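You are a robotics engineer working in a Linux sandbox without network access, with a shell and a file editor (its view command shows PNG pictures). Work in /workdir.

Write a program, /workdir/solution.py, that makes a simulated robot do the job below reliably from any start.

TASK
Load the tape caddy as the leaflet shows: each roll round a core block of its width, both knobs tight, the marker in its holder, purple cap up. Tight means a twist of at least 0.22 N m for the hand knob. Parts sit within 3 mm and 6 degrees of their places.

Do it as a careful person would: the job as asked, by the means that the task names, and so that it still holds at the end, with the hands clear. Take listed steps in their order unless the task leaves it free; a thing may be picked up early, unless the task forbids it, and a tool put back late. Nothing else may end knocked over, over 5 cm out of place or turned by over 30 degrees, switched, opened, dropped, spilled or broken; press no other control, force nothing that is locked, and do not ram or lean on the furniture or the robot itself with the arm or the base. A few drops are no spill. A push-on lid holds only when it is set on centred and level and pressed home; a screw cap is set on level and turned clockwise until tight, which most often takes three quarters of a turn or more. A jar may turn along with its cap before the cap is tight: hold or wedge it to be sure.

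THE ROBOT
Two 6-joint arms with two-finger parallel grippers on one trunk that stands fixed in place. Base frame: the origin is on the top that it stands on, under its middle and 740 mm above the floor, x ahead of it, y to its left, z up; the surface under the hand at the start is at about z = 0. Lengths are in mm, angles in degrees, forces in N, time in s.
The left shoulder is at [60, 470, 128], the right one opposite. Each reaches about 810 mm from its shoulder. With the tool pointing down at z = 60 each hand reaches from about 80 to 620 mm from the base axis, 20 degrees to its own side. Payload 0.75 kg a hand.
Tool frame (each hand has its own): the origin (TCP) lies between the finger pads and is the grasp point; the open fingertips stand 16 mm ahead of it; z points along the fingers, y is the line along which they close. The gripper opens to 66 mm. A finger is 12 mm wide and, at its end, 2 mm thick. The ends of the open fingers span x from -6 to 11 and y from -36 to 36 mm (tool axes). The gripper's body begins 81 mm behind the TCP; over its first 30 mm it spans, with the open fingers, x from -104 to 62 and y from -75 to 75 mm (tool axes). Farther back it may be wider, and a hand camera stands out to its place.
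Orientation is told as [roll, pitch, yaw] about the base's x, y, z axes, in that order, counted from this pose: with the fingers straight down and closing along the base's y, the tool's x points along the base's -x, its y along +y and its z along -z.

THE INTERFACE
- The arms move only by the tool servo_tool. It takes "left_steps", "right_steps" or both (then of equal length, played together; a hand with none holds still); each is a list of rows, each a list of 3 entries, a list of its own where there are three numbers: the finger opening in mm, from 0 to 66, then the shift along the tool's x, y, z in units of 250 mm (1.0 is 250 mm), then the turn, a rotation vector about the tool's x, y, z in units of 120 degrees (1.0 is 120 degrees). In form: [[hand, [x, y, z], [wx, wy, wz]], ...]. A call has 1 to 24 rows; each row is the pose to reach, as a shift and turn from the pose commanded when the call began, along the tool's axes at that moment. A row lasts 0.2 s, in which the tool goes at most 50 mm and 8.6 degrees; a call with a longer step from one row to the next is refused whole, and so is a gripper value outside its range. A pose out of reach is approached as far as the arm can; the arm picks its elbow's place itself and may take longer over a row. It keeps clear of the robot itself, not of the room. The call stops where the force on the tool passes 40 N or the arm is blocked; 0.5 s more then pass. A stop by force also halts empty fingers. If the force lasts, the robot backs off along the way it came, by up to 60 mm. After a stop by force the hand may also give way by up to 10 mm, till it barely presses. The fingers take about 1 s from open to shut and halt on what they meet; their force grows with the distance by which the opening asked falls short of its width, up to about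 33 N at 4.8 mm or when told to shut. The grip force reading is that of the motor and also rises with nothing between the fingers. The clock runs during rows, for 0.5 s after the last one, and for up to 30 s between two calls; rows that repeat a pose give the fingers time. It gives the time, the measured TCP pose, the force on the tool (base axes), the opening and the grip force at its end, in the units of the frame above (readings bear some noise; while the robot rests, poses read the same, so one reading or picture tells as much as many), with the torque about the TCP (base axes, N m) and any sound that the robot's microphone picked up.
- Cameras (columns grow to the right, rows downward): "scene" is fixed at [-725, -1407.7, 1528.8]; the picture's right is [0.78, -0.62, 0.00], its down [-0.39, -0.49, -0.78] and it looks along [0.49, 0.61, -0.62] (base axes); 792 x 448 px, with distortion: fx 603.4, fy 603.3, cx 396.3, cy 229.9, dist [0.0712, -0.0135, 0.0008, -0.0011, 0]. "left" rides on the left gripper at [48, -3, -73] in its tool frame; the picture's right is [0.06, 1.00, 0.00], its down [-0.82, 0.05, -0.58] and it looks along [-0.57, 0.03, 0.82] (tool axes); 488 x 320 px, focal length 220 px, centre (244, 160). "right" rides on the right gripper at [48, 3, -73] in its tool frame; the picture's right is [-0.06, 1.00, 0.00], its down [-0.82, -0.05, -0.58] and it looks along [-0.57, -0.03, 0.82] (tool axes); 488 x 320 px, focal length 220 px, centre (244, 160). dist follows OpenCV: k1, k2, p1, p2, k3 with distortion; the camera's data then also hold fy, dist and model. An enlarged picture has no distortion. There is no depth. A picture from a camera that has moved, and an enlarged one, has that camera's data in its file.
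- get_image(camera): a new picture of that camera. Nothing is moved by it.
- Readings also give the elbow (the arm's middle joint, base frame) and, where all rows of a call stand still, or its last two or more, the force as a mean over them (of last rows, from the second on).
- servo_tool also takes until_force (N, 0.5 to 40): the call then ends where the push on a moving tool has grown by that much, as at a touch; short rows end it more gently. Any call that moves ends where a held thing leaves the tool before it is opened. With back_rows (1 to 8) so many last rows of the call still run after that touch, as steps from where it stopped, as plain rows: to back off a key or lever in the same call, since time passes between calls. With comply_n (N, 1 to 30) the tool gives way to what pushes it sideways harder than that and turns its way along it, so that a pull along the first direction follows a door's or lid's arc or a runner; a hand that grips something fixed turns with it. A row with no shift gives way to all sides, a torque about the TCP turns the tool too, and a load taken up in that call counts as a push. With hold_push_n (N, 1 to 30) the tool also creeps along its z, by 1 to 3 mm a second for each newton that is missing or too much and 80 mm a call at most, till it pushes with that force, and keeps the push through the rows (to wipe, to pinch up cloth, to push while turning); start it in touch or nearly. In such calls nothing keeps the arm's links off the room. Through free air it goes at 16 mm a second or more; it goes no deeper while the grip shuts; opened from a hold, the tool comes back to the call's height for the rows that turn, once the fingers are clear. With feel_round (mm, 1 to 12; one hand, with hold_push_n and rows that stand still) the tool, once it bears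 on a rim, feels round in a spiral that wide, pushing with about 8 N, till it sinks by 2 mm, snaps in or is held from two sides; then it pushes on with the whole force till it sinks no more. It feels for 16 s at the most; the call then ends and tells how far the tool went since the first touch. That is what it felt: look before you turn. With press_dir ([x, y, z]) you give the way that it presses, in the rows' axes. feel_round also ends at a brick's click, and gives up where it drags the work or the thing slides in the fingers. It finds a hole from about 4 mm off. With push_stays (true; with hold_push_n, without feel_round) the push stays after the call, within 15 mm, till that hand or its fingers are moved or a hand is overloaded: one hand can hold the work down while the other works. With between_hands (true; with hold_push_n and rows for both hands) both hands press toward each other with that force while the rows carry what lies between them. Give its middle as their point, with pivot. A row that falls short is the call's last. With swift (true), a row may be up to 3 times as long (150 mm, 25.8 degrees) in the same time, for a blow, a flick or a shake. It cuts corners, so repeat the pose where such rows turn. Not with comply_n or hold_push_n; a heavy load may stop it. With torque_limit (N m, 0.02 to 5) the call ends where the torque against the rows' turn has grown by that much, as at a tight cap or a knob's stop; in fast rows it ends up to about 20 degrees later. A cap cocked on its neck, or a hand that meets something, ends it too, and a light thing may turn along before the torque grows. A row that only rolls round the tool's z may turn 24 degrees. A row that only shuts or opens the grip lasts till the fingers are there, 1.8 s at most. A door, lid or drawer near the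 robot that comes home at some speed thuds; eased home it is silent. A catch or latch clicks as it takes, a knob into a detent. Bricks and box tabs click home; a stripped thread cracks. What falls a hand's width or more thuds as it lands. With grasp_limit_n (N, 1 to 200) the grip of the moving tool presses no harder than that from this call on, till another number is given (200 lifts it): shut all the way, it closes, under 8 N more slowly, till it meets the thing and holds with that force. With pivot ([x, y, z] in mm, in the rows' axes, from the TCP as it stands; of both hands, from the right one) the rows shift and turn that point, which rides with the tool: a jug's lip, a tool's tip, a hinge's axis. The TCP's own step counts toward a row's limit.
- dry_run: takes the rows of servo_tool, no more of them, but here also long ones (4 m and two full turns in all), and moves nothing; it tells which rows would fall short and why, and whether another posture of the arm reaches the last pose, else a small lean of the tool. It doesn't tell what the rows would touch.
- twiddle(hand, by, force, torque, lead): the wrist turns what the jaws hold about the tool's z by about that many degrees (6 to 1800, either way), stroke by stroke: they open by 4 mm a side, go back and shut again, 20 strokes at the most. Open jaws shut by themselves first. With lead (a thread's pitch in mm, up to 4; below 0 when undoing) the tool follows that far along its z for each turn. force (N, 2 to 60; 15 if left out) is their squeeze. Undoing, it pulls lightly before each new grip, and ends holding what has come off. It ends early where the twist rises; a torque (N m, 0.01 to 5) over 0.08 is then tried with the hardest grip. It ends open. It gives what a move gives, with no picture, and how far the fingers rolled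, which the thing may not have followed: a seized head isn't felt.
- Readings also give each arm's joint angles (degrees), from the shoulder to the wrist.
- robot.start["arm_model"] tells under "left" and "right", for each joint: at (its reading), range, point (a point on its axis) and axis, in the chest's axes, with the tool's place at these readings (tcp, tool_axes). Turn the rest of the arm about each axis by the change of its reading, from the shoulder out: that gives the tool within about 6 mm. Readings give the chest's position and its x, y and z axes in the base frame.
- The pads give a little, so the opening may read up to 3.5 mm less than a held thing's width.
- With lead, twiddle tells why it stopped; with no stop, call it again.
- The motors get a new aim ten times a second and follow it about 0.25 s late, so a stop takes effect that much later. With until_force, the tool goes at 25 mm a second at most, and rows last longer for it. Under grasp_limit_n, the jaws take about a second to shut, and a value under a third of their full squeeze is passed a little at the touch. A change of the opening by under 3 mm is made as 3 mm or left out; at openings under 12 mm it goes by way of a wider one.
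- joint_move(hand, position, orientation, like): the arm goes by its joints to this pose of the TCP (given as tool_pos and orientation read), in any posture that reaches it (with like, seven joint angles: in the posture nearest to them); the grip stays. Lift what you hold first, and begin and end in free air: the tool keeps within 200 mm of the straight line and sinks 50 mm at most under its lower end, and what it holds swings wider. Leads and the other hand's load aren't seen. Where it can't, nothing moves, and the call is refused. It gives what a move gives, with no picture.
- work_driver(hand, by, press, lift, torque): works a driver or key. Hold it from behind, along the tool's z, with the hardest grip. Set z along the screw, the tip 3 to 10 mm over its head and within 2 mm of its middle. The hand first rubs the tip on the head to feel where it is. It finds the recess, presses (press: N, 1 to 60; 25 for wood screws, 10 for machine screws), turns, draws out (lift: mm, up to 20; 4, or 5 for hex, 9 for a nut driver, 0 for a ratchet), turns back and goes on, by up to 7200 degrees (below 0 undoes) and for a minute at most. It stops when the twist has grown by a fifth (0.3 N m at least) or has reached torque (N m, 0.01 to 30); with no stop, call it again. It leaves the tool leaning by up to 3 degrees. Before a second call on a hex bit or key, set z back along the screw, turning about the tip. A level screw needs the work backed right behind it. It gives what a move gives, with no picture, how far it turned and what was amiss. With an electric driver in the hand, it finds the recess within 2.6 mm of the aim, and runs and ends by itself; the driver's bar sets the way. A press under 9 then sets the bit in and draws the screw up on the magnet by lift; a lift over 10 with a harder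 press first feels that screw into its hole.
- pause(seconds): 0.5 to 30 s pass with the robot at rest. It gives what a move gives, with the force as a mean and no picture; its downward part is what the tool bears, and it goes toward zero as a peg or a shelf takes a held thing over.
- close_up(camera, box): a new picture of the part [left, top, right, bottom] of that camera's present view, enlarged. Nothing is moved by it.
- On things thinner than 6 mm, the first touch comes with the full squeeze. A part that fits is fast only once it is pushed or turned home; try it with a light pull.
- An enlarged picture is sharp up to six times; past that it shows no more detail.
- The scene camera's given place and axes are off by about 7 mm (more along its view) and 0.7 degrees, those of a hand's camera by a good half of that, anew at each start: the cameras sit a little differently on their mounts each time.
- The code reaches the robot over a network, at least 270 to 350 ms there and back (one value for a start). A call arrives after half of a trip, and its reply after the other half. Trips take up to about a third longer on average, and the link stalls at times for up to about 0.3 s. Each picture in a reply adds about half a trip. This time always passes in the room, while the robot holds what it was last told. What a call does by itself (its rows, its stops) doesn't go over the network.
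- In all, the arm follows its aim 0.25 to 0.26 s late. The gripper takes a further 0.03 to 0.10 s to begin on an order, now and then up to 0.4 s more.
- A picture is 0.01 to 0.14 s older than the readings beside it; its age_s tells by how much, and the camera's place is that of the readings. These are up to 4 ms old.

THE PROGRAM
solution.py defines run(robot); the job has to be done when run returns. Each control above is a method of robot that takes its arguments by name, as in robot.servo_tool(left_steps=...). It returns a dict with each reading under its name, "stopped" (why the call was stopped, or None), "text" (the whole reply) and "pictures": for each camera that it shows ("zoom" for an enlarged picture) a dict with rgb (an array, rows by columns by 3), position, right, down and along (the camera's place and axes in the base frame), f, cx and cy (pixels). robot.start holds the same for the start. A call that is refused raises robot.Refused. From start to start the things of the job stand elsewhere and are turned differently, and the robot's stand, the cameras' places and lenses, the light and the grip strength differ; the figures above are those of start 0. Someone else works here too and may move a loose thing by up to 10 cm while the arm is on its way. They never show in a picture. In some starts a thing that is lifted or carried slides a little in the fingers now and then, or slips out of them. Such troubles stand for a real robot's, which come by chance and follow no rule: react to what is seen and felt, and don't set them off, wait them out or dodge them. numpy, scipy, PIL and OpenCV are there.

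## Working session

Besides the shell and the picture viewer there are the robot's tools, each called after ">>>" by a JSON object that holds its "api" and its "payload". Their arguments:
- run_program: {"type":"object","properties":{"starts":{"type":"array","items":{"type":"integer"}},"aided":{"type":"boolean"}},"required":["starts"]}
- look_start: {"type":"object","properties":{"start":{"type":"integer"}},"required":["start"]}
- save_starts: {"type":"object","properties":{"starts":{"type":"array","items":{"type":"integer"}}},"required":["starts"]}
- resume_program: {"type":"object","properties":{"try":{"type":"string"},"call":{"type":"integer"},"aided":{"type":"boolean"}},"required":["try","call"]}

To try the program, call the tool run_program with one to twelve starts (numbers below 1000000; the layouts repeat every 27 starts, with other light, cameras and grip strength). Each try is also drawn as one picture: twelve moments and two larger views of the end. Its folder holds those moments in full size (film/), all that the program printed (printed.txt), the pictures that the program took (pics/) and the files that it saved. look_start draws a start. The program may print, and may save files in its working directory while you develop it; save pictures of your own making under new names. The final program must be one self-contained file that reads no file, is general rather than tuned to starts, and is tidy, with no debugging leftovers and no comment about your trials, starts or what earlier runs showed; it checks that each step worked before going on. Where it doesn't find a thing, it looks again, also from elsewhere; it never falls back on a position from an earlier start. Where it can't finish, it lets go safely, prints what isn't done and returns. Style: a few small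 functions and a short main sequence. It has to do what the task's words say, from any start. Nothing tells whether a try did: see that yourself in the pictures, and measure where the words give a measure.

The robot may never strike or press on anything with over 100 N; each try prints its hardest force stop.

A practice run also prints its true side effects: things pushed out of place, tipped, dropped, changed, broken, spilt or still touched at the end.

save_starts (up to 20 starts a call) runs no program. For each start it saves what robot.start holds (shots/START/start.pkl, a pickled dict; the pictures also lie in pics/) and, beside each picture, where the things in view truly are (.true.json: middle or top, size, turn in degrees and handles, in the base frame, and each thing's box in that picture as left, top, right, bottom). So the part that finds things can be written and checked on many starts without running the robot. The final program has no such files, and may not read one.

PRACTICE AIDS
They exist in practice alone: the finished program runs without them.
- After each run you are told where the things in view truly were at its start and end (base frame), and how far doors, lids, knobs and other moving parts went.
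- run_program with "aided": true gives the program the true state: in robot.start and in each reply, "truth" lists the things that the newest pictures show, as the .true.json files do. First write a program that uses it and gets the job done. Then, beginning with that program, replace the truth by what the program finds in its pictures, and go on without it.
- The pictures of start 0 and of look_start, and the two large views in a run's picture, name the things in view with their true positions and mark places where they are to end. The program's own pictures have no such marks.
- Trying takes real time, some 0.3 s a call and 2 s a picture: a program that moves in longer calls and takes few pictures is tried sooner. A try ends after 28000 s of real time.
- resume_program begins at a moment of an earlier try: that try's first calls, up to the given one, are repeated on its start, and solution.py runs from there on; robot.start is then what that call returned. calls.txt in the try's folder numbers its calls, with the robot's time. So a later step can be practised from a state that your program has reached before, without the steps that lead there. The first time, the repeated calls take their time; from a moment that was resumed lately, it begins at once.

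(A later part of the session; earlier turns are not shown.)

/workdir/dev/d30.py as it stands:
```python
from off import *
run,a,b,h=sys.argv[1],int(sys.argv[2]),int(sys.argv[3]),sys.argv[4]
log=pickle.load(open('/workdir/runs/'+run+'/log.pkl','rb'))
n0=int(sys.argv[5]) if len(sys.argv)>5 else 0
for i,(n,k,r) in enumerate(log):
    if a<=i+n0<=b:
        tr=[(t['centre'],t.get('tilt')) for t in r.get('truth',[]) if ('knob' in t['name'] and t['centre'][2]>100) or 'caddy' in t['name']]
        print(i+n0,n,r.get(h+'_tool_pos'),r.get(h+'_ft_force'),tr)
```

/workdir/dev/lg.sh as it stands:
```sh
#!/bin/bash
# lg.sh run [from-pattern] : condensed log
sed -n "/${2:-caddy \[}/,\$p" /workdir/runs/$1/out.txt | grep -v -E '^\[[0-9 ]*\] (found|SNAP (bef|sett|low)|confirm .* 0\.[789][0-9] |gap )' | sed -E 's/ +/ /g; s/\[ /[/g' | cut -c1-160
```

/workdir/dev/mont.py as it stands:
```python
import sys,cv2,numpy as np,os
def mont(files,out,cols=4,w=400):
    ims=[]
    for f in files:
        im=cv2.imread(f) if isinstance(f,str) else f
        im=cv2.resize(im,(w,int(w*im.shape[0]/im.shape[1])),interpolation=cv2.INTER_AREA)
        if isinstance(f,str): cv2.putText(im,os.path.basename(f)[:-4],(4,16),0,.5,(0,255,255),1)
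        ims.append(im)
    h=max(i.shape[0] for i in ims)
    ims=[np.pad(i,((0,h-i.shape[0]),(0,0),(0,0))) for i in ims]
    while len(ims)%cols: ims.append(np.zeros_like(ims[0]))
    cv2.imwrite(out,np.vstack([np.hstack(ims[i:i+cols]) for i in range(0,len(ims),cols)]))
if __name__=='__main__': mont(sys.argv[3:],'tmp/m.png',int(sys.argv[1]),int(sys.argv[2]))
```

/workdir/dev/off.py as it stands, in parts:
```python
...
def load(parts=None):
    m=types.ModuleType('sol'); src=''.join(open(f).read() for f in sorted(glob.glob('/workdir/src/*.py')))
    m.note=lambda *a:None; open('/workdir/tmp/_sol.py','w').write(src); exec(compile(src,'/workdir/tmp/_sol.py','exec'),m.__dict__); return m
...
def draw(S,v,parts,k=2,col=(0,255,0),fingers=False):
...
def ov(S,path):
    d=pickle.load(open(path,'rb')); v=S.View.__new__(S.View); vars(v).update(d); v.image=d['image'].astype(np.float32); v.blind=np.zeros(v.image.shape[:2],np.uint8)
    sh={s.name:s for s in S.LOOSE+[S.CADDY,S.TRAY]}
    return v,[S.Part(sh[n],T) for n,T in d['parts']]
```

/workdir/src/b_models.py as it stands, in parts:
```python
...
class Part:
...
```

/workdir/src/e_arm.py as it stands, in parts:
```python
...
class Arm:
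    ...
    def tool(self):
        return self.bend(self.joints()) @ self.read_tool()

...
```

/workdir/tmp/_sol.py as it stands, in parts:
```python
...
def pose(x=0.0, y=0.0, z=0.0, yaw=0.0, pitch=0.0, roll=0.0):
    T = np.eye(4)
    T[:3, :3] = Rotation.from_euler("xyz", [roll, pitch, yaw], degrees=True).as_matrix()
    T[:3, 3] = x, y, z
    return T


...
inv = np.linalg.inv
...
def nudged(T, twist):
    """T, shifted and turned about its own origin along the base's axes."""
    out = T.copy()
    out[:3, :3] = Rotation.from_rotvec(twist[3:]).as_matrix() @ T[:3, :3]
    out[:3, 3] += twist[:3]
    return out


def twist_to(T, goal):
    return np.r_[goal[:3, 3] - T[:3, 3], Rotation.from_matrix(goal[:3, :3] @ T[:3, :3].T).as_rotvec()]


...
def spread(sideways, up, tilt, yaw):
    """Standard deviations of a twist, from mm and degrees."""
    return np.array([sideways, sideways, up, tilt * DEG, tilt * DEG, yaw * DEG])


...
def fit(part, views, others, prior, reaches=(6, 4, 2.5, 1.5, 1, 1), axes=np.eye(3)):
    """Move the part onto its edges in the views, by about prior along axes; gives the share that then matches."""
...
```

```bash
cd /workdir && ls runs/029_start6/ov | grep jpg | awk -F_ '$1>=575 && $1<=640' | tr '\n' ' '; cd dev; python3 d30.py 029_start6 575 630 right | cut -c1-200
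```

```text
0575_confirm.jpg 0580_regard.jpg 0582_caddy.jpg 0582_regard.jpg 0586_regard.jpg 0599_regard.jpg 0601_caddy.jpg 0601_regard.jpg 0605_regard.jpg 0616_regard.jpg 0618_caddy.jpg 0618_regard.jpg 0624_regard.jpg 0636_knob.jpg 575 get_image None None [([389.0, 6.0, 72.0], 0), ([409.0, 81.0, 145.0], 0)]
576 servo_tool [287.5, -377.2, 42.4] [-0.1, -0.2, 3.0] [([389.0, 6.0, 72.0], 0), ([409.0, 81.0, 145.0], 0)]
577 servo_tool [285.9, -376.9, 30.9] [0.6, 0.2, 2.2] [([389.0, 6.0, 72.0], 0), ([409.0, 81.0, 145.0], 0)]
578 servo_tool [286.4, -376.4, 29.6] [3.9, 0.0, 4.0] [([389.0, 6.0, 72.0], 0), ([409.0, 81.0, 145.0], 0)]
579 servo_tool [285.2, -375.9, 65.9] [0.4, 0.1, -4.1] [([389.0, 6.0, 72.0], 0), ([409.0, 81.0, 145.0], 0)]
580 get_image None None [([389.0, 6.0, 72.0], 0), ([409.0, 81.0, 145.0], 0)]
581 servo_tool [364.5, -76.0, 192.8] [-3.4, -5.5, -1.5] [([389.0, 6.0, 72.0], 0), ([409.0, 81.0, 145.0], 0), ([370.0, -70.0, 182.0], 23)]
582 get_image None None [([389.0, 6.0, 72.0], 0), ([409.0, 81.0, 145.0], 0), ([370.0, -70.0, 182.0], 23)]
583 servo_tool [397.0, -73.9, 193.6] [-4.7, -7.3, -3.0] [([389.0, 6.0, 72.0], 0), ([409.0, 81.0, 145.0], 0), ([402.0, -68.0, 183.0], 23)]
584 servo_tool [401.9, -75.7, 186.1] [0.7, -0.2, 2.3] [([389.0, 6.0, 72.0], 0), ([409.0, 81.0, 145.0], 0), ([407.0, -69.0, 175.0], 23)]
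585 servo_tool [398.7, -75.9, 169.7] [0.8, 1.2, 2.3] [([389.0, 6.0, 72.0], 0), ([409.0, 81.0, 145.0], 0), ([404.0, -69.0, 159.0], 22)]
586 get_image None None [([389.0, 6.0, 72.0], 0), ([409.0, 81.0, 145.0], 0), ([404.0, -69.0, 159.0], 22)]
587 servo_tool [400.0, -73.7, 164.9] [-2.5, -2.6, 16.5] [([389.0, 6.0, 72.0], 0), ([409.0, 81.0, 145.0], 0), ([405.0, -67.0, 155.0], 17)]
588 servo_tool [402.8, -82.2, 164.1] [-7.8, -11.0, 18.7] [([389.0, 6.0, 72.0], 0), ([409.0, 81.0, 145.0], 0), ([407.0, -77.0, 154.0], 25)]
589 servo_tool [397.8, -76.0, 158.1] [-6.0, -8.3, 10.3] [([389.0, 6.0, 72.0], 0), ([409.0, 81.0, 145.0], 0), ([400.0, -70.0, 149.0], 31)]
590 servo_tool [399.1, -75.6, 156.7] [-1.9, -3.2, 7.5] [([389.0, 6.0, 72.0], 0), ([409.0, 81.0, 145.0], 0), ([403.0, -69.0, 148.0], 19)]
591 servo_tool [399.0, -75.6, 156.7] [-3.2, -5.7, 2.6] [([389.0, 6.0, 72.0], 0), ([409.0, 81.0, 145.0], 0), ([402.0, -69.0, 148.0], 19)]
592 servo_tool [398.8, -75.7, 156.8] [-2.9, -4.6, -2.2] [([389.0, 6.0, 72.0], 0), ([409.0, 81.0, 145.0], 0), ([402.0, -69.0, 148.0], 19)]
593 servo_tool [398.7, -75.8, 157.9] [-1.0, -4.8, -2.3] [([389.0, 6.0, 72.0], 0), ([409.0, 81.0, 145.0], 0), ([402.0, -69.0, 149.0], 18)]
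594 servo_tool [397.6, -75.8, 159.6] [-2.1, -3.0, -2.2] [([389.0, 6.0, 72.0], 0), ([409.0, 81.0, 145.0], 0), ([401.0, -69.0, 150.0], 18)]
595 servo_tool [396.9, -74.9, 163.8] [-4.1, -5.6, -3.2] [([388.0, 6.0, 72.0], 0), ([408.0, 80.0, 145.0], 0), ([400.0, -68.0, 156.0], 1)]
596 servo_tool [397.3, -74.5, 168.4] [-3.2, -4.9, -2.4] [([388.0, 6.0, 72.0], 0), ([408.0, 80.0, 145.0], 0), ([400.0, -68.0, 161.0], 1)]
597 servo_tool [397.0, -74.8, 168.3] [-1.2, -2.3, -1.1] [([388.0, 6.0, 72.0], 0), ([408.0, 80.0, 145.0], 0), ([400.0, -68.0, 161.0], 15)]
598 servo_tool [396.7, -75.1, 196.9] [1.2, 1.1, -3.9] [([388.0, 6.0, 72.0], 0), ([408.0, 80.0, 145.0], 0), ([400.0, -69.0, 189.0], 15)]
599 get_image None None [([388.0, 6.0, 72.0], 0), ([408.0, 80.0, 145.0], 0), ([400.0, -69.0, 190.0], 15)]
600 servo_tool [365.1, -72.6, 192.8] [4.3, 7.7, 1.3] [([388.0, 6.0, 72.0], 0), ([408.0, 80.0, 145.0], 0), ([369.0, -66.0, 186.0], 24)]
601 get_image None None [([388.0, 6.0, 72.0], 0), ([408.0, 80.0, 145.0], 0), ([369.0, -66.0, 186.0], 24)]
602 servo_tool [396.9, -76.9, 196.3] [-3.1, -4.7, -2.4] [([388.0, 6.0, 72.0], 0), ([408.0, 80.0, 145.0], 0), ([401.0, -71.0, 189.0], 23)]
603 servo_tool [401.0, -75.9, 180.0] [1.2, 1.3, 2.6] [([388.0, 6.0, 72.0], 0), ([408.0, 80.0, 145.0], 0), ([405.0, -70.0, 173.0], 22)]
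604 servo_tool [398.1, -75.2, 163.7] [0.5, 0.8, 3.2] [([388.0, 6.0, 72.0], 0), ([408.0, 80.0, 145.0], 0), ([402.0, -69.0, 157.0], 22)]
605 get_image None None [([388.0, 6.0, 72.0], 0), ([408.0, 80.0, 145.0], 0), ([402.0, -69.0, 157.0], 22)]
606 servo_tool [399.8, -72.1, 156.7] [-1.7, -3.2, 10.8] [([388.0, 6.0, 72.0], 0), ([408.0, 80.0, 145.0], 0), ([403.0, -67.0, 154.0], 7)]
607 servo_tool [405.7, -81.9, 156.0] [-4.1, -8.3, 14.8] [([388.0, 6.0, 72.0], 0), ([408.0, 80.0, 145.0], 0), ([407.0, -80.0, 153.0], 37)]
608 servo_tool [404.0, -88.0, 155.7] [-0.4, 0.9, 3.8] [([388.0, 6.0, 72.0], 0), ([408.0, 80.0, 145.0], 0), ([403.0, -85.0, 152.0], 44)]
609 servo_tool [401.3, -86.9, 156.7] [-2.5, -1.5, 2.9] [([388.0, 6.0, 72.0], 0), ([408.0, 80.0, 145.0], 0), ([401.0, -79.0, 154.0], 39)]
610 servo_tool [402.2, -87.6, 157.7] [-2.9, -3.5, -2.9] [([388.0, 6.0, 72.0], 0), ([408.0, 80.0, 145.0], 0), ([402.0, -80.0, 155.0], 38)]
611 servo_tool [401.9, -88.4, 160.2] [-2.5, -3.6, -2.6] [([388.0, 6.0, 72.0], 0), ([408.0, 80.0, 145.0], 0), ([402.0, -81.0, 157.0], 38)]
612 servo_tool [402.3, -88.6, 163.5] [-2.0, -2.3, -2.5] [([388.0, 6.0, 72.0], 0), ([408.0, 80.0, 145.0], 0), ([402.0, -81.0, 160.0], 38)]
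613 servo_tool [403.6, -89.3, 166.8] [-2.5, -1.2, -3.1] [([388.0, 6.0, 72.0], 0), ([408.0, 80.0, 145.0], 0), ([403.0, -82.0, 164.0], 38)]
614 servo_tool [405.0, -88.3, 168.7] [2.9, 3.7, 1.7] [([388.0, 6.0, 72.0], 0), ([408.0, 80.0, 145.0], 0), ([408.0, -82.0, 167.0], 10)]
615 servo_tool [404.5, -87.8, 204.4] [-0.1, -0.4, -2.7] [([388.0, 6.0, 72.0], 0), ([408.0, 80.0, 145.0], 0), ([408.0, -81.0, 203.0], 10)]
616 get_image None None [([388.0, 6.0, 72.0], 0), ([408.0, 80.0, 145.0], 0), ([408.0, -81.0, 203.0], 9)]
617 servo_tool [365.1, -72.0, 185.7] [5.2, 7.7, 1.0] [([388.0, 6.0, 72.0], 0), ([408.0, 80.0, 145.0], 0), ([369.0, -66.0, 184.0], 1)]
618 get_image None None [([388.0, 6.0, 72.0], 0), ([408.0, 80.0, 145.0], 0), ([369.0, -66.0, 184.0], 1)]
619 servo_tool [398.7, -82.5, 189.6] [-3.6, -5.1, -1.1] [([388.0, 6.0, 72.0], 0), ([408.0, 80.0, 145.0], 0), ([402.0, -77.0, 189.0], 2)]
620 servo_tool [403.2, -74.4, 176.9] [-1.2, -1.1, 1.0] [([388.0, 6.0, 72.0], 0), ([408.0, 80.0, 145.0], 0), ([407.0, -68.0, 176.0], 2)]
621 servo_tool [401.6, -78.2, 160.3] [0.0, 1.1, 2.0] [([388.0, 6.0, 72.0], 0), ([408.0, 80.0, 145.0], 0), ([405.0, -73.0, 159.0], 1)]
622 servo_tool [401.3, -75.8, 159.9] [0.7, -0.1, 2.0] [([388.0, 6.0, 72.0], 0), ([408.0, 80.0, 145.0], 0), ([405.0, -70.0, 159.0], 1)]
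623 servo_tool [400.7, -76.6, 160.1] [-0.2, 0.8, 1.7] [([388.0, 6.0, 72.0], 0), ([408.0, 80.0, 145.0], 0), ([404.0, -71.0, 159.0], 1)]
624 get_image None None [([388.0, 6.0, 72.0], 0), ([408.0, 80.0, 145.0], 0), ([404.0, -71.0, 159.0], 1)]
625 servo_tool [400.6, -75.8, 153.7] [-3.3, -3.3, 15.9] [([388.0, 6.0, 72.0], 0), ([408.0, 80.0, 145.0], 0), ([405.0, -70.0, 153.0], 0)]
626 servo_tool [400.7, -74.7, 152.2] [-0.9, -1.2, -1.3] [([388.0, 6.0, 72.0], 0), ([408.0, 80.0, 145.0], 0), ([405.0, -70.0, 153.0], 0)]
627 servo_tool [401.0, -74.5, 152.9] [0.1, 1.2, -1.6] [([388.0, 6.0, 72.0], 0), ([408.0, 80.0, 145.0], 0), ([405.0, -70.0, 153.0], 0)]
628 servo_tool [401.1, -74.3, 153.1] [0.3, -0.8, -0.8] [([388.0, 6.0, 72.0], 0), ([408.0, 80.0, 145.0], 0), ([405.0, -70.0, 153.0], 0)]
629 servo_tool [401.0, -74.5, 153.2] [-0.3, -2.7, -8.1] [([388.0, 6.0, 72.0], 0), ([408.0, 80.0, 145.0], 0), ([405.0, -70.0, 153.0], 0)]
630 servo_tool [400.9, -74.6, 153.4] [1.1, -0.7, -11.5] [([388.0, 6.0, 72.0], 0), ([408.0, 80.0, 145.0], 0), ([405.0, -70.0, 153.0], 0)]
```

```bash
cd /workdir && python3 dev/mont.py 2 800 runs/029_start6/ov/0580_regard.jpg runs/029_start6/ov/0582_regard.jpg runs/029_start6/ov/0582_caddy.jpg runs/029_start6/ov/0586_regard.jpg
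```

```text
(no output)
```

View /workdir/tmp/m.png

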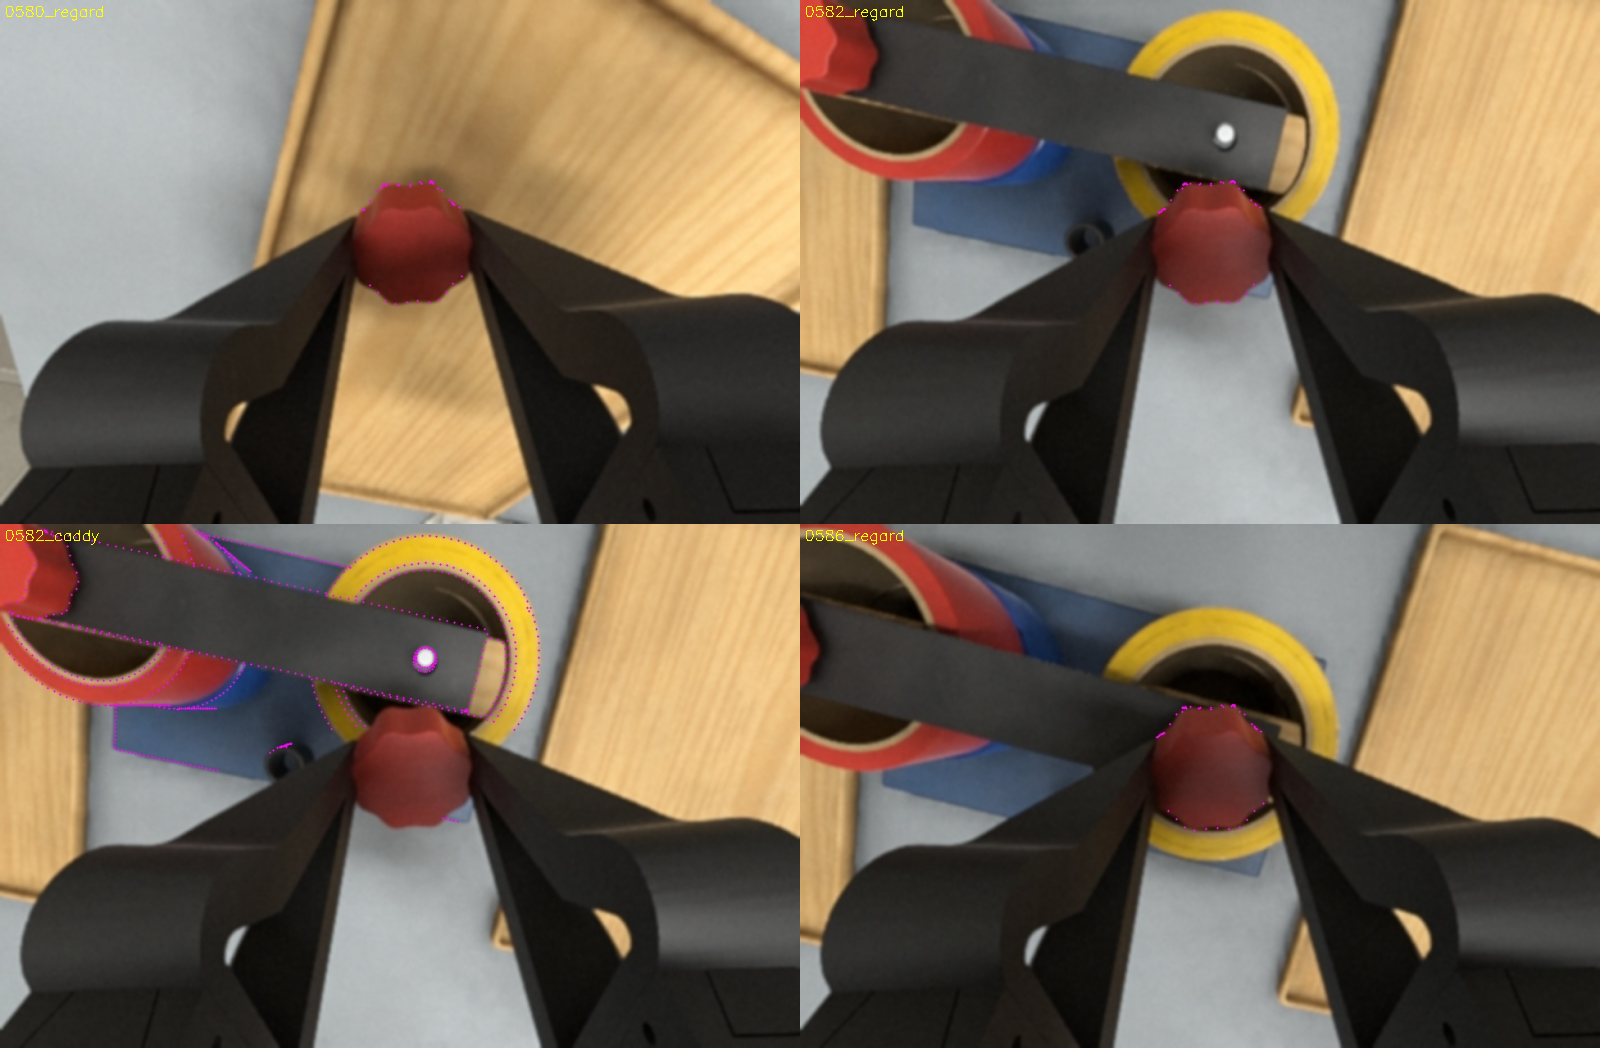

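```bash
cd /workdir/dev && cat > d35.py <<'E'
from off import *
S=load()
snaps=pickle.load(open('/workdir/runs/029_start6/snaps.pkl','rb'))
v,parts=ov(S,'/workdir/runs/029_start6/ov/0580_regard.pkl'); k=parts[0]
G=S.inv(v.tool)@k.pose
print(G)
G0=S.nudged(G,-np.r_[-3.08,0.53,-3.3,np.array([-0.44,-21.99,-0.05])*S.DEG]); print(G0)
p=S.Part(k.shape,v.tool@G0)
ims=[draw(S,v,[p],4)[560:1000,760:1200]]
m=S.fit(p,[v],[],S.GRIP_PLAY,axes=v.tool[:3,:3]); print(m,S.twist_to(G0,S.inv(v.tool)@p.pose)/S.spread(1,1,1,1))
ims=[draw(S,v,[S.Part(k.shape,v.tool@G0)],4)[380:820,780:1220],draw(S,v,[p],4)[380:820,780:1220],draw(S,v,[k],4)[380:820,780:1220],draw(S,v,[],4)[380:820,780:1220]]
cv2.imwrite('/workdir/tmp/m.png',np.hstack(ims))
slips = [S.pose(*(way * axis)) for way in (-3, 3) for axis in np.eye(3)] + [S.pose(pitch=-7), S.pose(pitch=7)]
for s in slips:
    q=S.Part(k.shape,v.tool@s@G0); m=S.fit(q,[v],[],S.GRIP_PLAY,axes=v.tool[:3,:3]); print(round(m,2),S.twist_to(G0,S.inv(v.tool)@q.pose)/S.spread(1,1,1,1))
E
python3 d35.py; grep -h "regard hand knob" ../runs/02[1-9]*/out.txt | sed -E 's/ +/ /g; s/\[ /[/g' | awk '{print $6}' | sort | uniq -c
```

```text
[[-0.86 -0.35  0.37 -1.9 ]
 [-0.38  0.93 -0.01  0.09]
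 [-0.34 -0.15 -0.93 18.77]
 [ 0.    0.    0.    1.  ]]
[[-0.93 -0.38 -0.01  1.18]
 [-0.38  0.93  0.   -0.44]
 [ 0.01  0.   -1.   22.07]
 [ 0.    0.    0.    1.  ]]
0.8218554263524233 [-1.9   0.45  0.78 -0.25 -0.99  0.33]
0.82 [-1.94  0.44  0.82 -0.21 -0.99  0.29]
0.82 [-1.88  0.39  0.77 -0.22 -0.97  0.33]
0.82 [-1.87  0.44  0.74 -0.2  -0.95  0.32]
0.85 [ -3.06   0.54  -3.33  -0.42 -21.94  -0.07]
0.83 [-1.87  0.47  0.75 -0.05 -1.05  0.53]
0.82 [-1.89  0.45  0.81 -0.26 -0.99  0.32]
0.82 [-2.    0.46  0.86 -0.26 -1.12  0.31]
0.82 [-1.8   0.47  0.73 -0.37 -0.86  0.22]
      1 0.78
      1 0.79
      2 0.81
      3 0.82
      3 0.83
      4 0.84
      6 0.85
      8 0.86
      7 0.87
     14 0.88
     17 0.89
     10 0.90
     21 0.91
     21 0.92
```

View /workdir/tmp/m.png

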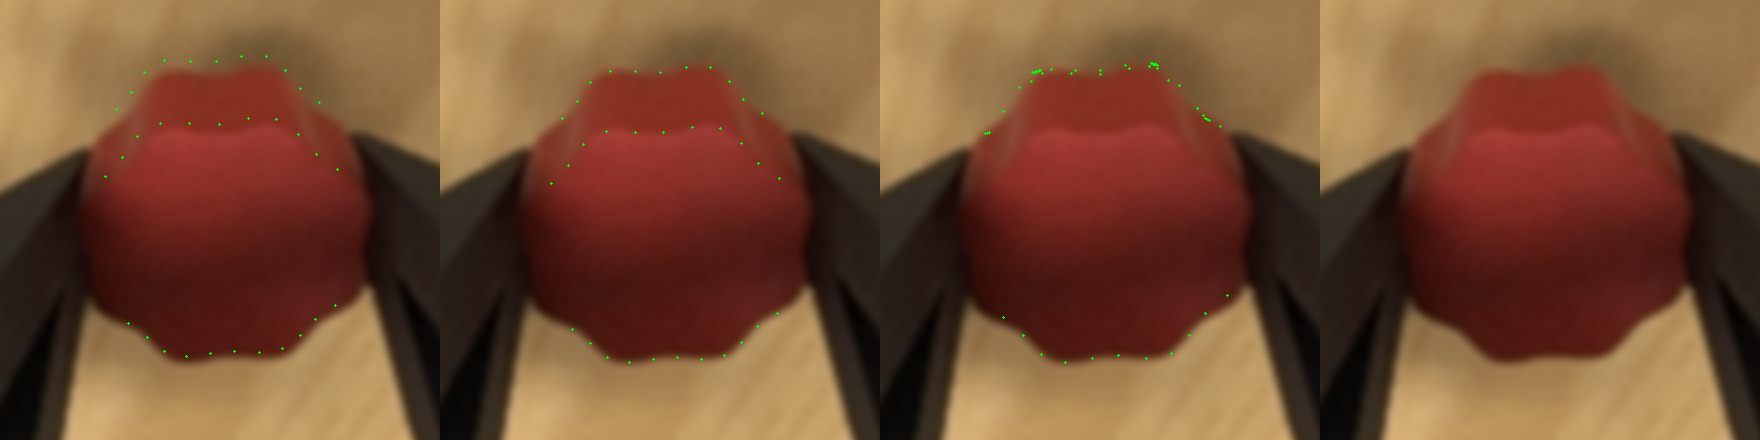

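```bash
cd /workdir/dev && python3 d33.py 029_start9 | grep green | cut -c1-200; cat > d36.py <<'E'
from off import *
run,a,b,h,name=sys.argv[1],int(sys.argv[2]),int(sys.argv[3]),sys.argv[4],sys.argv[5]
log=pickle.load(open('/workdir/runs/'+run+'/log.pkl','rb'))
for i,(n,k,r) in enumerate(log):
    if a<=i<=b:
        tr=[(t['name'][:6],t['centre'],t.get('tilt')) for t in r.get('truth',[]) if (any(x in t['name'] for x in name.split(',')) and abs(t['centre'][1])<130)]
        print(i,n[:5],r.get(h+'_tool_pos'),r.get(h+'_orientation'),r.get(h+'_ft_force'),r.get(h+'_finger_gap'),tr)
E
python3 d36.py 029_start9 220 226 right green,thin,caddy; python3 d36.py 029_start9 238 243 right green,thin,caddy;  python3 d36.py 029_start9 251 256 right green,thin,caddy; ls ../runs/029_start9/pics | awk -F_ '{print $0}' | sed -n 1,3p; ls ../runs/029_start9/ov | grep -E "^02[2-5].*jpg" | tr '\n' ' '
```

```text
029_start9 222 settled green tape believed [-0.71  0.86] true [0.66 1.13] t0
029_start9 239 settled green tape believed [-0.14  0.16] true [0.57 0.13] t0
029_start9 252 settled green tape believed [1.68 0.49] true [2.71 0.  ] t0
029_start9 253 lowered green tape believed [-0.45  1.5 ] true [0.8  1.16] t0 [1.8  1.08] t0 [1.8  1.08] t0
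220 servo [379.1, -90.1, 77.9] [2.0, -28.5, 91.5] [-5.6, -4.1, -0.8] 14.4 [('caddy ', [397.0, -12.0, 72.0], 0), ('thin c', [422.0, -84.0, 31.0], 0), ('green ', [420.0, -85.0, 61.0], 0)]
221 servo [380.1, -89.3, 78.1] [1.9, -28.8, 91.8] [-4.8, -3.6, -1.1] 14.4 [('caddy ', [397.0, -12.0, 72.0], 0), ('thin c', [422.0, -84.0, 31.0], 0), ('green ', [422.0, -84.0, 61.0], 0)]
222 get_i None None None None [('caddy ', [397.0, -12.0, 72.0], 0), ('thin c', [422.0, -84.0, 31.0], 0), ('green ', [422.0, -84.0, 61.0], 0)]
223 servo [384.0, -84.8, 71.2] [0.6, -29.7, 92.7] [-0.2, 0.4, 2.3] 14.4 [('caddy ', [397.0, -12.0, 72.0], 0), ('thin c', [422.0, -84.0, 31.0], 0), ('green ', [425.0, -79.0, 56.0], 3)]
224 servo [383.1, -84.4, 70.6] [0.4, -30.0, 93.2] [-2.5, -0.9, 1.7] 14.4 [('caddy ', [397.0, -12.0, 72.0], 0), ('thin c', [421.0, -84.0, 31.0], 3), ('green ', [424.0, -78.0, 56.0], 3)]
225 get_i None None None None [('caddy ', [397.0, -12.0, 72.0], 0), ('thin c', [421.0, -84.0, 31.0], 3), ('green ', [424.0, -78.0, 56.0], 3)]
226 servo [383.7, -84.3, 97.0] [0.5, -29.9, 93.2] [0.2, 0.8, -4.9] 14.4 [('caddy ', [397.0, -12.0, 72.0], 0), ('thin c', [422.0, -84.0, 31.0], 0), ('green ', [425.0, -78.0, 82.0], 3)]
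238 servo [381.1, -90.7, 78.6] [3.8, -30.2, 91.5] [-3.4, -3.6, -0.4] 14.4 [('caddy ', [397.0, -12.0, 72.0], 0), ('thin c', [422.0, -84.0, 31.0], 0), ('green ', [422.0, -85.0, 62.0], 0)]
239 get_i None None None None [('caddy ', [397.0, -12.0, 72.0], 0), ('thin c', [422.0, -84.0, 31.0], 0), ('green ', [422.0, -85.0, 62.0], 0)]
240 servo [382.4, -87.6, 72.2] [3.2, -30.6, 92.2] [-1.4, -0.3, 1.4] 14.4 [('caddy ', [397.0, -12.0, 72.0], 0), ('thin c', [421.0, -85.0, 31.0], 1), ('green ', [423.0, -81.0, 56.0], 1)]
241 servo [381.9, -87.0, 71.2] [2.9, -30.9, 92.3] [-3.7, -1.9, 0.8] 14.4 [('caddy ', [397.0, -12.0, 72.0], 0), ('thin c', [421.0, -85.0, 31.0], 2), ('green ', [422.0, -81.0, 56.0], 2)]
242 get_i None None None None [('caddy ', [397.0, -12.0, 72.0], 0), ('thin c', [421.0, -85.0, 31.0], 2), ('green ', [422.0, -81.0, 56.0], 2)]
243 servo [382.3, -87.6, 97.8] [2.9, -30.7, 92.1] [0.0, -0.1, -5.4] 14.4 [('caddy ', [397.0, -12.0, 72.0], 0), ('thin c', [421.0, -85.0, 31.0], 0), ('green ', [423.0, -82.0, 82.0], 2)]
251 servo [383.5, -91.3, 81.7] [4.1, -31.0, 91.7] [-2.8, -1.4, 2.0] 14.4 [('caddy ', [397.0, -12.0, 72.0], 0), ('thin c', [421.0, -85.0, 31.0], 0), ('green ', [424.0, -85.0, 65.0], 0)]
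252 get_i None None None None [('caddy ', [397.0, -12.0, 72.0], 0), ('thin c', [421.0, -85.0, 31.0], 0), ('green ', [424.0, -85.0, 64.0], 0)]
253 servo [382.1, -90.2, 47.5] [4.2, -30.3, 91.3] [-1.1, -1.9, 4.3] 14.4 [('caddy ', [397.0, -12.0, 72.0], 0), ('thin c', [422.0, -84.0, 31.0], 0), ('green ', [422.0, -84.0, 31.0], 0)]
254 servo [381.6, -89.5, 46.4] [3.9, -30.3, 91.7] [-0.8, -0.8, 3.5] 21.1 [('caddy ', [398.0, -11.0, 72.0], 0), ('thin c', [424.0, -83.0, 31.0], 0), ('green ', [424.0, -83.0, 31.0], 0)]
255 servo [380.9, -89.9, 68.1] [4.4, -30.2, 91.2] [-0.4, 0.5, -4.4] 21.4 [('caddy ', [398.0, -11.0, 72.0], 0), ('thin c', [424.0, -83.0, 31.0], 0), ('green ', [424.0, -83.0, 31.0], 0)]
256 servo [378.0, -91.6, 193.5] [4.6, -30.8, 91.6] [0.1, 1.1, -3.9] 21.4 [('caddy ', [398.0, -11.0, 72.0], 0), ('thin c', [424.0, -83.0, 31.0], 0), ('green ', [424.0, -83.0, 31.0], 0)]
000_left.json
000_left.png
000_right.json
0222_regard.jpg 0227_regard.jpg 0231_caddy.jpg 0231_regard.jpg 0239_regard.jpg 0244_regard.jpg 0248_caddy.jpg 0248_regard.jpg 0252_regard.jpg 0257_caddy.jpg 0257_placed.jpg 
```

```bash
cd /workdir && dev/lg.sh 029_start4 "step 4" | awk -F'[][ ]' '($2>=255 && $2<=330) || ($2>=430 && $2<=480)' | grep -v -E "settle|cand" | head -90; dev/lg.sh 029_start4 "step 11" | grep -v -E "settle|cand|regripped" | head -50
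```

```text
[259 441] regard thick core block 0.89 [0.34 0.27 0.33 -0.96 -0. -2.84] 33.10
[259 441] off [-0.6 -0.38 -0.78]
[260 446] feel [0.55 1.19 -13.86 1.09 0.96 0.32] [-1.7, 1.5, 2.9]
[261 448] feel [0.53 0.85 -2.07 0.27 0.55 0.21] [-3.6, 3.8, 3.8]
[265 452] caddy_in 0.91 [0.02 -0.16 -0.05 -0.21 0. -0.38]
[265 452] caddy_in 0.91 [-0.01 0.01 -0.03 -0.21 0.03 -0. ]
[265 452] placed thick core block 0.93 [-0.18 0.19 0.26 -0.13 -0.05 0.69]
[265 452] SNAP step 5
[269 458] pick right thick core block [514.06 -236.23 51.19] 90.17 20.00 0
[274 466] feel [0.41 -0.92 1.07 0.19 -0.01 -0.15] [0.9, -0.3, 3.7]
[275 467] feel [-0.43 -0.2 0.34 0.35 0. -0.12] [0.7, 0.3, 2.5]
[278 470] regard thick core block 0.48 [10.09 6.99 -5.77 -12.31 28.43 -0.31] 33.10
[278 470] TROUBLE the thick core block does not lie in the hand as it should
[278 470] SNAP trouble
[280 473] regard thick core block 0.48 [-2.93 1.98 -3.41 -5.62 -12.47 1.61] 33.10
[281 473] set_down right [204.6 2.06 44.29] 90.00 20.16 0.00
[284 482] stopped right stopped in row 8 (right hand): the force on the tool changed by as much as was asked; the commanded pose now l [203.72 4.26 62.33] [-1.2
[284 482] feel [0.88 -2.2 -21.04 -0.5 0.14 -0.1 ] [-1.2, -1.7, -0.9]
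[285 484] stopped right stopped in row 6 (right hand): the force on the tool changed by as much as was asked; the commanded pose now l [205.56 7.84 61.68] [-0.5
[285 484] feel [-0.96 -5.78 -20.39 -1.33 0.19 0.44] [-0.5, -0.7, 0.1]
[286 484] set_down right [194.6 52.06 44.29] 90.00 20.16 0.00
[289 489] stopped right stopped in row 8 (right hand): the force on the tool changed by as much as was asked; the commanded pose now l [194.87 57.52 61.12] [-1.
[289 489] feel [-0.27 -5.46 -19.83 -1.26 0.23 -0.08] [-1.7, -2.5, -1.0]
[290 492] stopped right stopped in row 6 (right hand): the force on the tool changed by as much as was asked; the commanded pose now l [195.78 59.51 61.16] [-0.
[290 492] feel [-1.18 -7.45 -19.87 -2.55 0.45 -0.03] [-0.4, -4.4, 1.7]
[291 492] set_down right [194.6 -47.94 44.29] 90.00 20.16 0.00
[294 498] stopped right stopped in row 9 (right hand): the force on the tool changed by as much as was asked; the commanded pose now l [195.67 -46.63 60.67] [-0
[294 498] feel [-1.07 -1.31 -19.38 -0.78 0.41 0.23] [-0.4, 1.3, 0.8]
[295 500] stopped right stopped in row 5 (right hand): the force on the tool changed by as much as was asked; the commanded pose now l [195.59 -47.8 60.4 ] [-0.
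[295 500] feel [-0.99 -0.14 -19.11 0.03 0.28 -0.04] [-0.5, -0.9, -1.2]
[296 500] set_down right [174.6 2.06 44.29] 90.00 20.16 0.00
[299 505] stopped right stopped in row 8 (right hand): the force on the tool changed by as much as was asked; the commanded pose now l [174.78 5.2 59.59] [-1.1,
[299 505] feel [-0.17 -3.14 -18.3 -0.34 0.2 -0.16] [-1.1, -3.4, -0.7]
[300 508] stopped right stopped in row 5 (right hand): the force on the tool changed by as much as was asked; the commanded pose now l [175.73 8.31 59.17] [-0.2
[300 508] feel [-1.13 -6.25 -17.88 -1.35 0.42 0.13] [-0.2, -0.1, 1.8]
[301 508] set_down right [189.6 102.06 44.29] 90.00 20.16 0.00
[304 514] stopped right stopped in row 8 (right hand): the force on the tool changed by as much as was asked; the commanded pose now l [188.11 106.12 59. ] [0.2
[304 514] feel [1.5 -4.06 -17.7 -1.87 0.28 -0.06] [0.2, 0.0, 2.4]
[305 516] feel [1.42 -4.16 -17.61 -1.76 0.27 -0.15] [-2.4, -8.9, 9.5]
[307 517] set_down right [189.6 -97.94 44.29] 90.00 20.16 0.00
[311 525] stopped right stopped in row 10 (right hand): the force on the tool changed by as much as was asked; the commanded pose now [193.41 -93.89 54.99] [0.3
[311 525] feel [-3.81 -4.05 -13.7 -1.61 0.82 0.45] [0.3, 0.9, 0.6]
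[312 527] stopped right stopped in row 4 (right hand): the force on the tool changed by as much as was asked; the commanded pose now l [192.81 -95.9 55.16] [-1.
[312 527] feel [-3.21 -2.04 -13.87 -0.52 0.52 0.52] [-1.9, -3.3, -0.5]
[313 527] set_down right [203.17 1.02 44.29] 140.00 20.16 0.00
[316 534] stopped right stopped in row 9 (right hand): the force on the tool changed by as much as was asked; the commanded pose now l [201.67 3.38 53.45] [-1.5
[316 534] feel [1.49 -2.36 -12.15 -0.83 -0.18 0.26] [-1.5, -3.3, -0.8]
[317 536] feel [0.27 -3.93 -11.97 -1.25 0.18 0.37] [0.5, -2.2, 11.3]
[431 736] regard orange tape 0.92 [-0.29 0.45 -0.02 -0.22 -0.3 0.08] 12.50
[431 736] off [0.81 0.19 0.36]
[432 740] feel [-0.24 -1.55 -2.96 -0.12 0.12 0.21] [2.0, 0.6, 8.0]
[437 746] caddy_in 0.85 [-0.25 0.56 0.5 -0.04 0.08 0.12]
[437 746] caddy_in 0.85 [-0.03 0.04 0.5 -0.04 0.08 0.01]
[437 746] placed orange tape 0.95 [0.32 0.92 0.28 0.43 0.56 -0. ]
[437 746] SNAP step 8
[439 746] pick right thin core block [378.22 -236.98 30.84] 90.06 19.99 0
[444 755] feel [-0.07 -1.45 0.08 -0.03 0.18 -0.02] [0.7, 0.5, 2.4]
[445 757] feel [1.65 -0.09 -0.45 0.3 -0.3 -0.15] [-0.1, -1.3, 3.4]
[448 760] regard thin core block 0.89 [-0.7 1.36 -0.09 -0.07 -0.72 0.04] 32.70
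[449 763] stopped right stopped in row 3 (right hand): the held thing left the tool; the commanded pose is now the measured one [375.79 -237.1 137.37] [-0.1, 0.
[449 763] TROUBLE the right arm was stopped: stopped in row 3 (right hand): the held thing left the tool; the commanded pose is now the measured one
[449 763] SNAP trouble
[459 783] SNAP locate 3 4
[461 783] pick right thin core block [378.25 -236.42 30.81] 89.41 20.00 0
[466 800] feel [-0.91 -2.18 -0.16 -0.24 0.24 0.08] [0.0, 0.1, 2.7]
[467 801] feel [0.51 0.39 -0.5 0.08 -0.07 0.1 ] [1.6, -0.9, 2.7]
[470 804] regard thin core block 0.90 [-0.71 1.15 -0.08 -0.36 -0.58 -0.17] 32.70
[473 809] regard thin core block 0.90 [0.15 -0.15 -0.26 -0.06 0.07 -0.08] 32.70
[473 809] caddy_in 0.87 [-0.12 -0.17 0.52 0.04 0.05 0.19]
[473 809] caddy_in 0.87 [-0.03 -0.01 0.52 0.05 0.04 0.02]
[566 966] SNAP step 11
[571 966] pick right hand knob [196.22 -463.99 22.81] 5.63 10.00 0
[576 978] feel [1.49 -0.61 0.53 0.11 -0.1 0.23] [-0.1, -0.6, 2.4]
[577 979] feel [0.49 -0.39 0.89 0.14 0.17 -0.37] [0.8, -0.3, 3.6]
[580 983] regard hand knob 0.92 [0.07 0.63 0.56 -0.84 0.26 -0.89] 30.80
[581 983] set_down right [204.82 0.47 21.42] 90.00 9.84 0.00
[584 991] feel [0.22 -1.53 -1.95 -0.23 -0.1 -0.28] [0.3, 4.3, 12.2]
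[591 1001] pick left hand knob [204.78 1.63 23. ] -89.16 0.00 0
[596 1010] feel [2.86 -0.65 3.34 0.43 -0.12 0.15] [0.2, -0.9, 3.0]
[597 1011] feel [2.77 -1.7 3.66 -0.56 -0.35 0.25] [-1.8, 5.4, 0.8]
[600 1014] regard hand knob 0.90 [-1.09 -1.56 0.29 0.21 0. 0.42] 30.40
[603 1022] regard hand knob 0.89 [0.33 0.22 0.29 -0.59 -1.27 -0.32] 30.40
[603 1022] caddy_in 0.91 [0.14 1.16 0.16 -0.19 0.35 0.14]
[603 1022] caddy_in 0.91 [-0.11 0.2 0.07 -0.13 0.38 -0.09]
[607 1029] regard hand knob 0.92 [-0.35 0.49 -0.13 0.27 1.24 0.79] 30.40
[607 1029] off [0.53 -0.55 -1.48]
[611 1040] thread 0.95 3.59 [2.92 -2.6 1.16 0.27 -5.72 -1.28 -3.15 -1.62 0.78]
[612 1042] pull 3.91 [-3.9, 4.5, -2.2]
[613 1043] pull 7.01 [-6.9, 8.0, -4.3]
[614 1044] pull 11.12 [-6.3, 7.5, -3.5]
[615 1048] TROUBLE the knob's thread did not take
[615 1048] SNAP trouble
[617 1050] regard hand knob 0.87 [-0.01 -0.94 -0.52 0.71 -0.13 0.65] 30.40
[619 1052] regard hand knob 0.89 [0.01 0.24 0.86 -0.63 -0.24 -0.34] 30.40
[619 1052] caddy_in 0.91 [-0.37 0.27 0.16 -0.14 0.31 -0.16]
[619 1052] caddy_in 0.92 [-0.05 0.02 0.18 -0.15 0.31 -0.03]
[623 1059] regard hand knob 0.91 [-0.04 -0.1 -0.43 0.13 0.39 -0.13] 30.40
[623 1059] off [0.06 -0.11 -0.97]
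[627 1070] thread 0.86 0.57 [0.64 -0.44 -2.96 -0.09 -0.36 -3.29 0.1 0.44 -3.45]
[628 1071] pull 0.10 [-4.5, 5.4, -12.3]
[634 1082] knob 0.95 [407.57 84.98 140.22] [-4.2 1.51 18.82]
[643 1103] knob 0.93 [407.37 84.83 139.26] [-1.9 1.18 21.39]
[650 1120] knob 0.95 [407.7 85.05 138.76] [-2.47 0.39 17.28]
[659 1141] knob 0.94 [406.88 85.42 138.16] [-1.36 -0.6 28.03]
[669 1165] knob 0.94 [406.6 85.52 137.24] [0.26 -1.45 26.03]
[676 1181] knob 0.93 [405.56 86.01 136.59] [-0.68 0.52 29.19]
[686 1204] knob 0.90 [405.42 86.13 135.71] [-0.21 -0.75 25.99]
[693 1221] knob 0.93 [405. 86.19 135.09] [-0.1 0.12 26.31]
[700 1237] knob 0.92 [405.09 86.45 134.18] [-0.06 -0.6 30.93]
[705 1249] stopped left stopped in row 7 (left hand): the torque grew by the amount asked; the commanded pose is now the measured one [403.93 86.2 159.97] [-2.3
[706 1250] stopped left stopped in row 5 (left hand): the torque grew by the amount asked; the commanded pose is now the measured one [404.04 86.2 160.07] [-4.9
[706 1250] tight 134.18 [[258.0, -380.0, 17.0], [405.0, 86.0, 145.0]]
[708 1253] SNAP step 12
[711 1256] pick right hand knob [257.88 -381.9 28.92] 22.72 0.00 0
[716 1264] feel [-0.46 1.56 -0.41 -0.08 -0.05 0.36] [-0.1, 0.5, 3.3]
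[717 1265] feel [-1.32 -0.5 0.38 0. 0.23 0.3 ] [0.6, 0.7, 3.0]
[720 1269] regard hand knob 0.90 [-0.84 0.34 0.38 -0.23 -0.53 -0. ] 30.80
[722 1275] regard hand knob 0.89 [0.69 -0.06 0.27 -0.27 1.03 -0.17] 30.80
[722 1275] caddy_in 0.93 [-1.25 -0.01 0.51 0.01 0.02 1.15]
[722 1275] caddy_in 0.94 [-0.1 0. 0.51 0.02 0.03 0.01]
```

```bash
cd /workdir && dev/lg.sh 029_start4 "step 4" | awk -F'[][ ]' '($2>=317 && $2<=385)' | grep -v -E "settle|cand" | head -50; cd dev; python3 - <<'E'
from off import *
log=pickle.load(open('/workdir/runs/029_start4/log.pkl','rb'))
for i in list(range(275,286))+list(range(316,324)):
    n,k,r=log[i]
    print(i,n[:5],r.get('right_tool_pos'),r.get('right_orientation'),[(t['centre'],t.get('tilt')) for t in r.get('truth',[]) if 'thick' in t['name']])
E
cd ..; python3 dev/mont.py 2 800 runs/029_start4/ov/0273_confirm.jpg runs/029_start4/ov/0278_regard.jpg runs/029_start4/ov/0280_regard.jpg; ls runs/029_start4/ov | grep -E "^0(27|28|32|33).*jpg" | tr '\n' ' '
```

```text
[317 536] feel [0.27 -3.93 -11.97 -1.25 0.18 0.37] [0.5, -2.2, 11.3]
[331 561] SNAP locate 10 4
[333 561] pick right thick core block [204.55 3.89 45.05] 141.54 20.00 0
[339 581] feel [-0.22 -1.21 -1.53 -0.17 -0.08 -0.17] [1.0, 0.0, 2.8]
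[340 583] feel [-0.48 -0.89 0.27 -0.1 0.06 0.03] [1.6, 1.5, 2.9]
[343 586] regard thick core block 0.88 [-0.89 0.01 -0.04 -0.17 0.07 -0.3 ] 33.10
[345 589] regard thick core block 0.87 [0.3 -0.19 0.2 0.02 0.04 0.1 ] 33.10
[345 589] caddy_in 0.80 [0.12 -2.59 0.48 -0.23 0. 0.01]
[345 589] caddy_in 0.78 [0.06 0.3 0.43 -0.23 0.03 -0.03]
[349 597] regard thick core block 0.90 [0.26 0.24 0.17 -0.01 -0.48 -0.2 ] 33.10
[349 597] off [-0.43 0. -0.7 ]
[350 602] feel [0.38 -0.92 -15.33 -1.06 0.96 -0.5 ] [-0.7, -2.0, 3.6]
[351 604] feel [0.48 -0.69 -1.88 -0.4 0.17 0.34] [-3.7, -5.1, 5.7]
[355 609] caddy_in 0.93 [-0.22 0.88 0.19 0.08 0.05 -0.02]
[355 609] caddy_in 0.93 [-0.02 0.06 0.21 0.09 0.05 0. ]
[355 609] placed thick core block 0.90 [0.16 -1.03 1.21 -0.06 0.05 -0.39]
[355 609] SNAP step 6
[358 613] pick left red tape [442.56 318.35 53.92] -15.15 20.01 0
[363 620] feel [4.61 -1.03 4.74 -0.61 -0.97 0.55] [-3.5, 0.8, 0.5]
[364 622] feel [0.28 0.4 0.84 0.07 -0.2 -0.06] [-3.8, 2.1, 0.9]
[367 625] regard red tape 0.80 [0.96 -1.72 -0.28 0.01 0.47 -0. ] 11.00
[371 632] regard red tape 0.86 [-2.6 0.06 1.69 -0.11 -3.87 0.06] 11.00
[371 632] caddy_in 0.88 [0.31 2.42 0.41 -0.25 -0.08 0.19]
[371 632] caddy_in 0.89 [-0.02 -0.39 0.33 -0.27 -0.05 0.02]
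[381 654] regard red tape 0.84 [-0.91 -0.17 0.02 0.21 -0.48 -0.06] 11.00
[381 654] off [-0.12 1.13 -0.47]
[382 658] feel [0.17 1.79 -3.42 0.48 0.06 -0.22] [0.3, -0.2, 7.9]
275 servo [518.3, -236.8, 58.2] [1.4, -23.5, 85.2] [([407.0, 84.0, 43.0], 0), ([408.0, 85.0, 93.0], 0), ([514.0, -235.0, 31.0], 0)]
276 servo [517.6, -235.4, 57.7] [1.5, -24.0, 85.1] [([407.0, 84.0, 43.0], 0), ([408.0, 85.0, 93.0], 0), ([514.0, -235.0, 31.0], 0)]
277 servo [518.4, -235.0, 90.3] [1.8, -23.9, 85.4] [([407.0, 84.0, 43.0], 0), ([408.0, 85.0, 93.0], 0), ([515.0, -236.0, 45.0], 0)]
278 get_i None None [([407.0, 84.0, 43.0], 0), ([408.0, 85.0, 93.0], 0), ([515.0, -236.0, 46.0], 0)]
279 servo [519.5, -234.2, 130.1] [0.1, -24.5, 86.3] [([407.0, 84.0, 43.0], 0), ([408.0, 85.0, 93.0], 0), ([518.0, -235.0, 85.0], 2)]
280 get_i None None [([407.0, 84.0, 43.0], 0), ([408.0, 85.0, 93.0], 0), ([518.0, -235.0, 86.0], 2)]
281 dry_r None None [([407.0, 84.0, 43.0], 0), ([408.0, 85.0, 93.0], 0), ([518.0, -235.0, 86.0], 2)]
282 servo [206.5, -0.9, 113.5] [2.0, -22.1, 85.7] [([407.0, 84.0, 43.0], 0), ([408.0, 85.0, 93.0], 0), ([207.0, -2.0, 71.0], 2)]
283 servo [207.9, 6.3, 80.4] [3.8, -22.3, 84.4] [([407.0, 84.0, 43.0], 0), ([408.0, 85.0, 93.0], 0), ([206.0, 5.0, 38.0], 1)]
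284 servo [207.2, 4.7, 67.2] [4.0, -22.3, 84.3] [([407.0, 84.0, 43.0], 0), ([408.0, 85.0, 93.0], 0), ([204.0, 4.0, 25.0], 0)]
285 servo [209.3, 8.2, 66.6] [4.0, -23.1, 83.7] [([407.0, 84.0, 43.0], 0), ([408.0, 85.0, 93.0], 0), ([206.0, 8.0, 25.0], 0)]
316 servo [204.6, 6.8, 61.2] [0.6, -24.7, 135.3] [([407.0, 84.0, 43.0], 0), ([408.0, 85.0, 93.0], 0), ([203.0, 5.0, 25.0], 0)]
317 servo [205.9, 8.3, 61.0] [0.0, -24.7, 135.4] [([407.0, 84.0, 43.0], 0), ([408.0, 85.0, 93.0], 0), ([205.0, 6.0, 25.0], 0)]
318 servo [206.2, 6.7, 60.7] [0.2, -24.3, 135.7] [([407.0, 84.0, 43.0], 0), ([408.0, 85.0, 93.0], 0), ([205.0, 5.0, 25.0], 0)]
319 servo [206.1, 6.5, 60.3] [0.2, -24.3, 135.8] [([407.0, 84.0, 43.0], 0), ([408.0, 85.0, 93.0], 0), ([205.0, 5.0, 25.0], 0)]
320 servo [206.0, 5.3, 82.7] [0.6, -24.3, 136.1] [([407.0, 84.0, 43.0], 0), ([408.0, 85.0, 93.0], 0), ([205.0, 5.0, 25.0], 0)]
321 servo [206.8, 6.3, 100.8] [0.4, -24.2, 136.3] [([407.0, 84.0, 43.0], 0), ([408.0, 85.0, 93.0], 0), ([205.0, 5.0, 25.0], 0)]
322 servo [170.6, 37.7, 208.4] [2.0, -0.4, -10.5] [([407.0, 84.0, 43.0], 0), ([408.0, 85.0, 93.0], 0), ([205.0, 5.0, 25.0], 0)]
323 servo [164.8, 47.2, 224.1] [-1.8, 3.4, -48.3] [([407.0, 84.0, 43.0], 0), ([408.0, 85.0, 93.0], 0), ([205.0, 5.0, 25.0], 0)]
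0271_confirm.jpg 0273_confirm.jpg 0278_regard.jpg 0280_regard.jpg 0331_locate0.jpg 0331_locate1.jpg 0331_locate2.jpg 0331_locate3.jpg 0336_confirm.jpg 0338_confirm.jpg 
```

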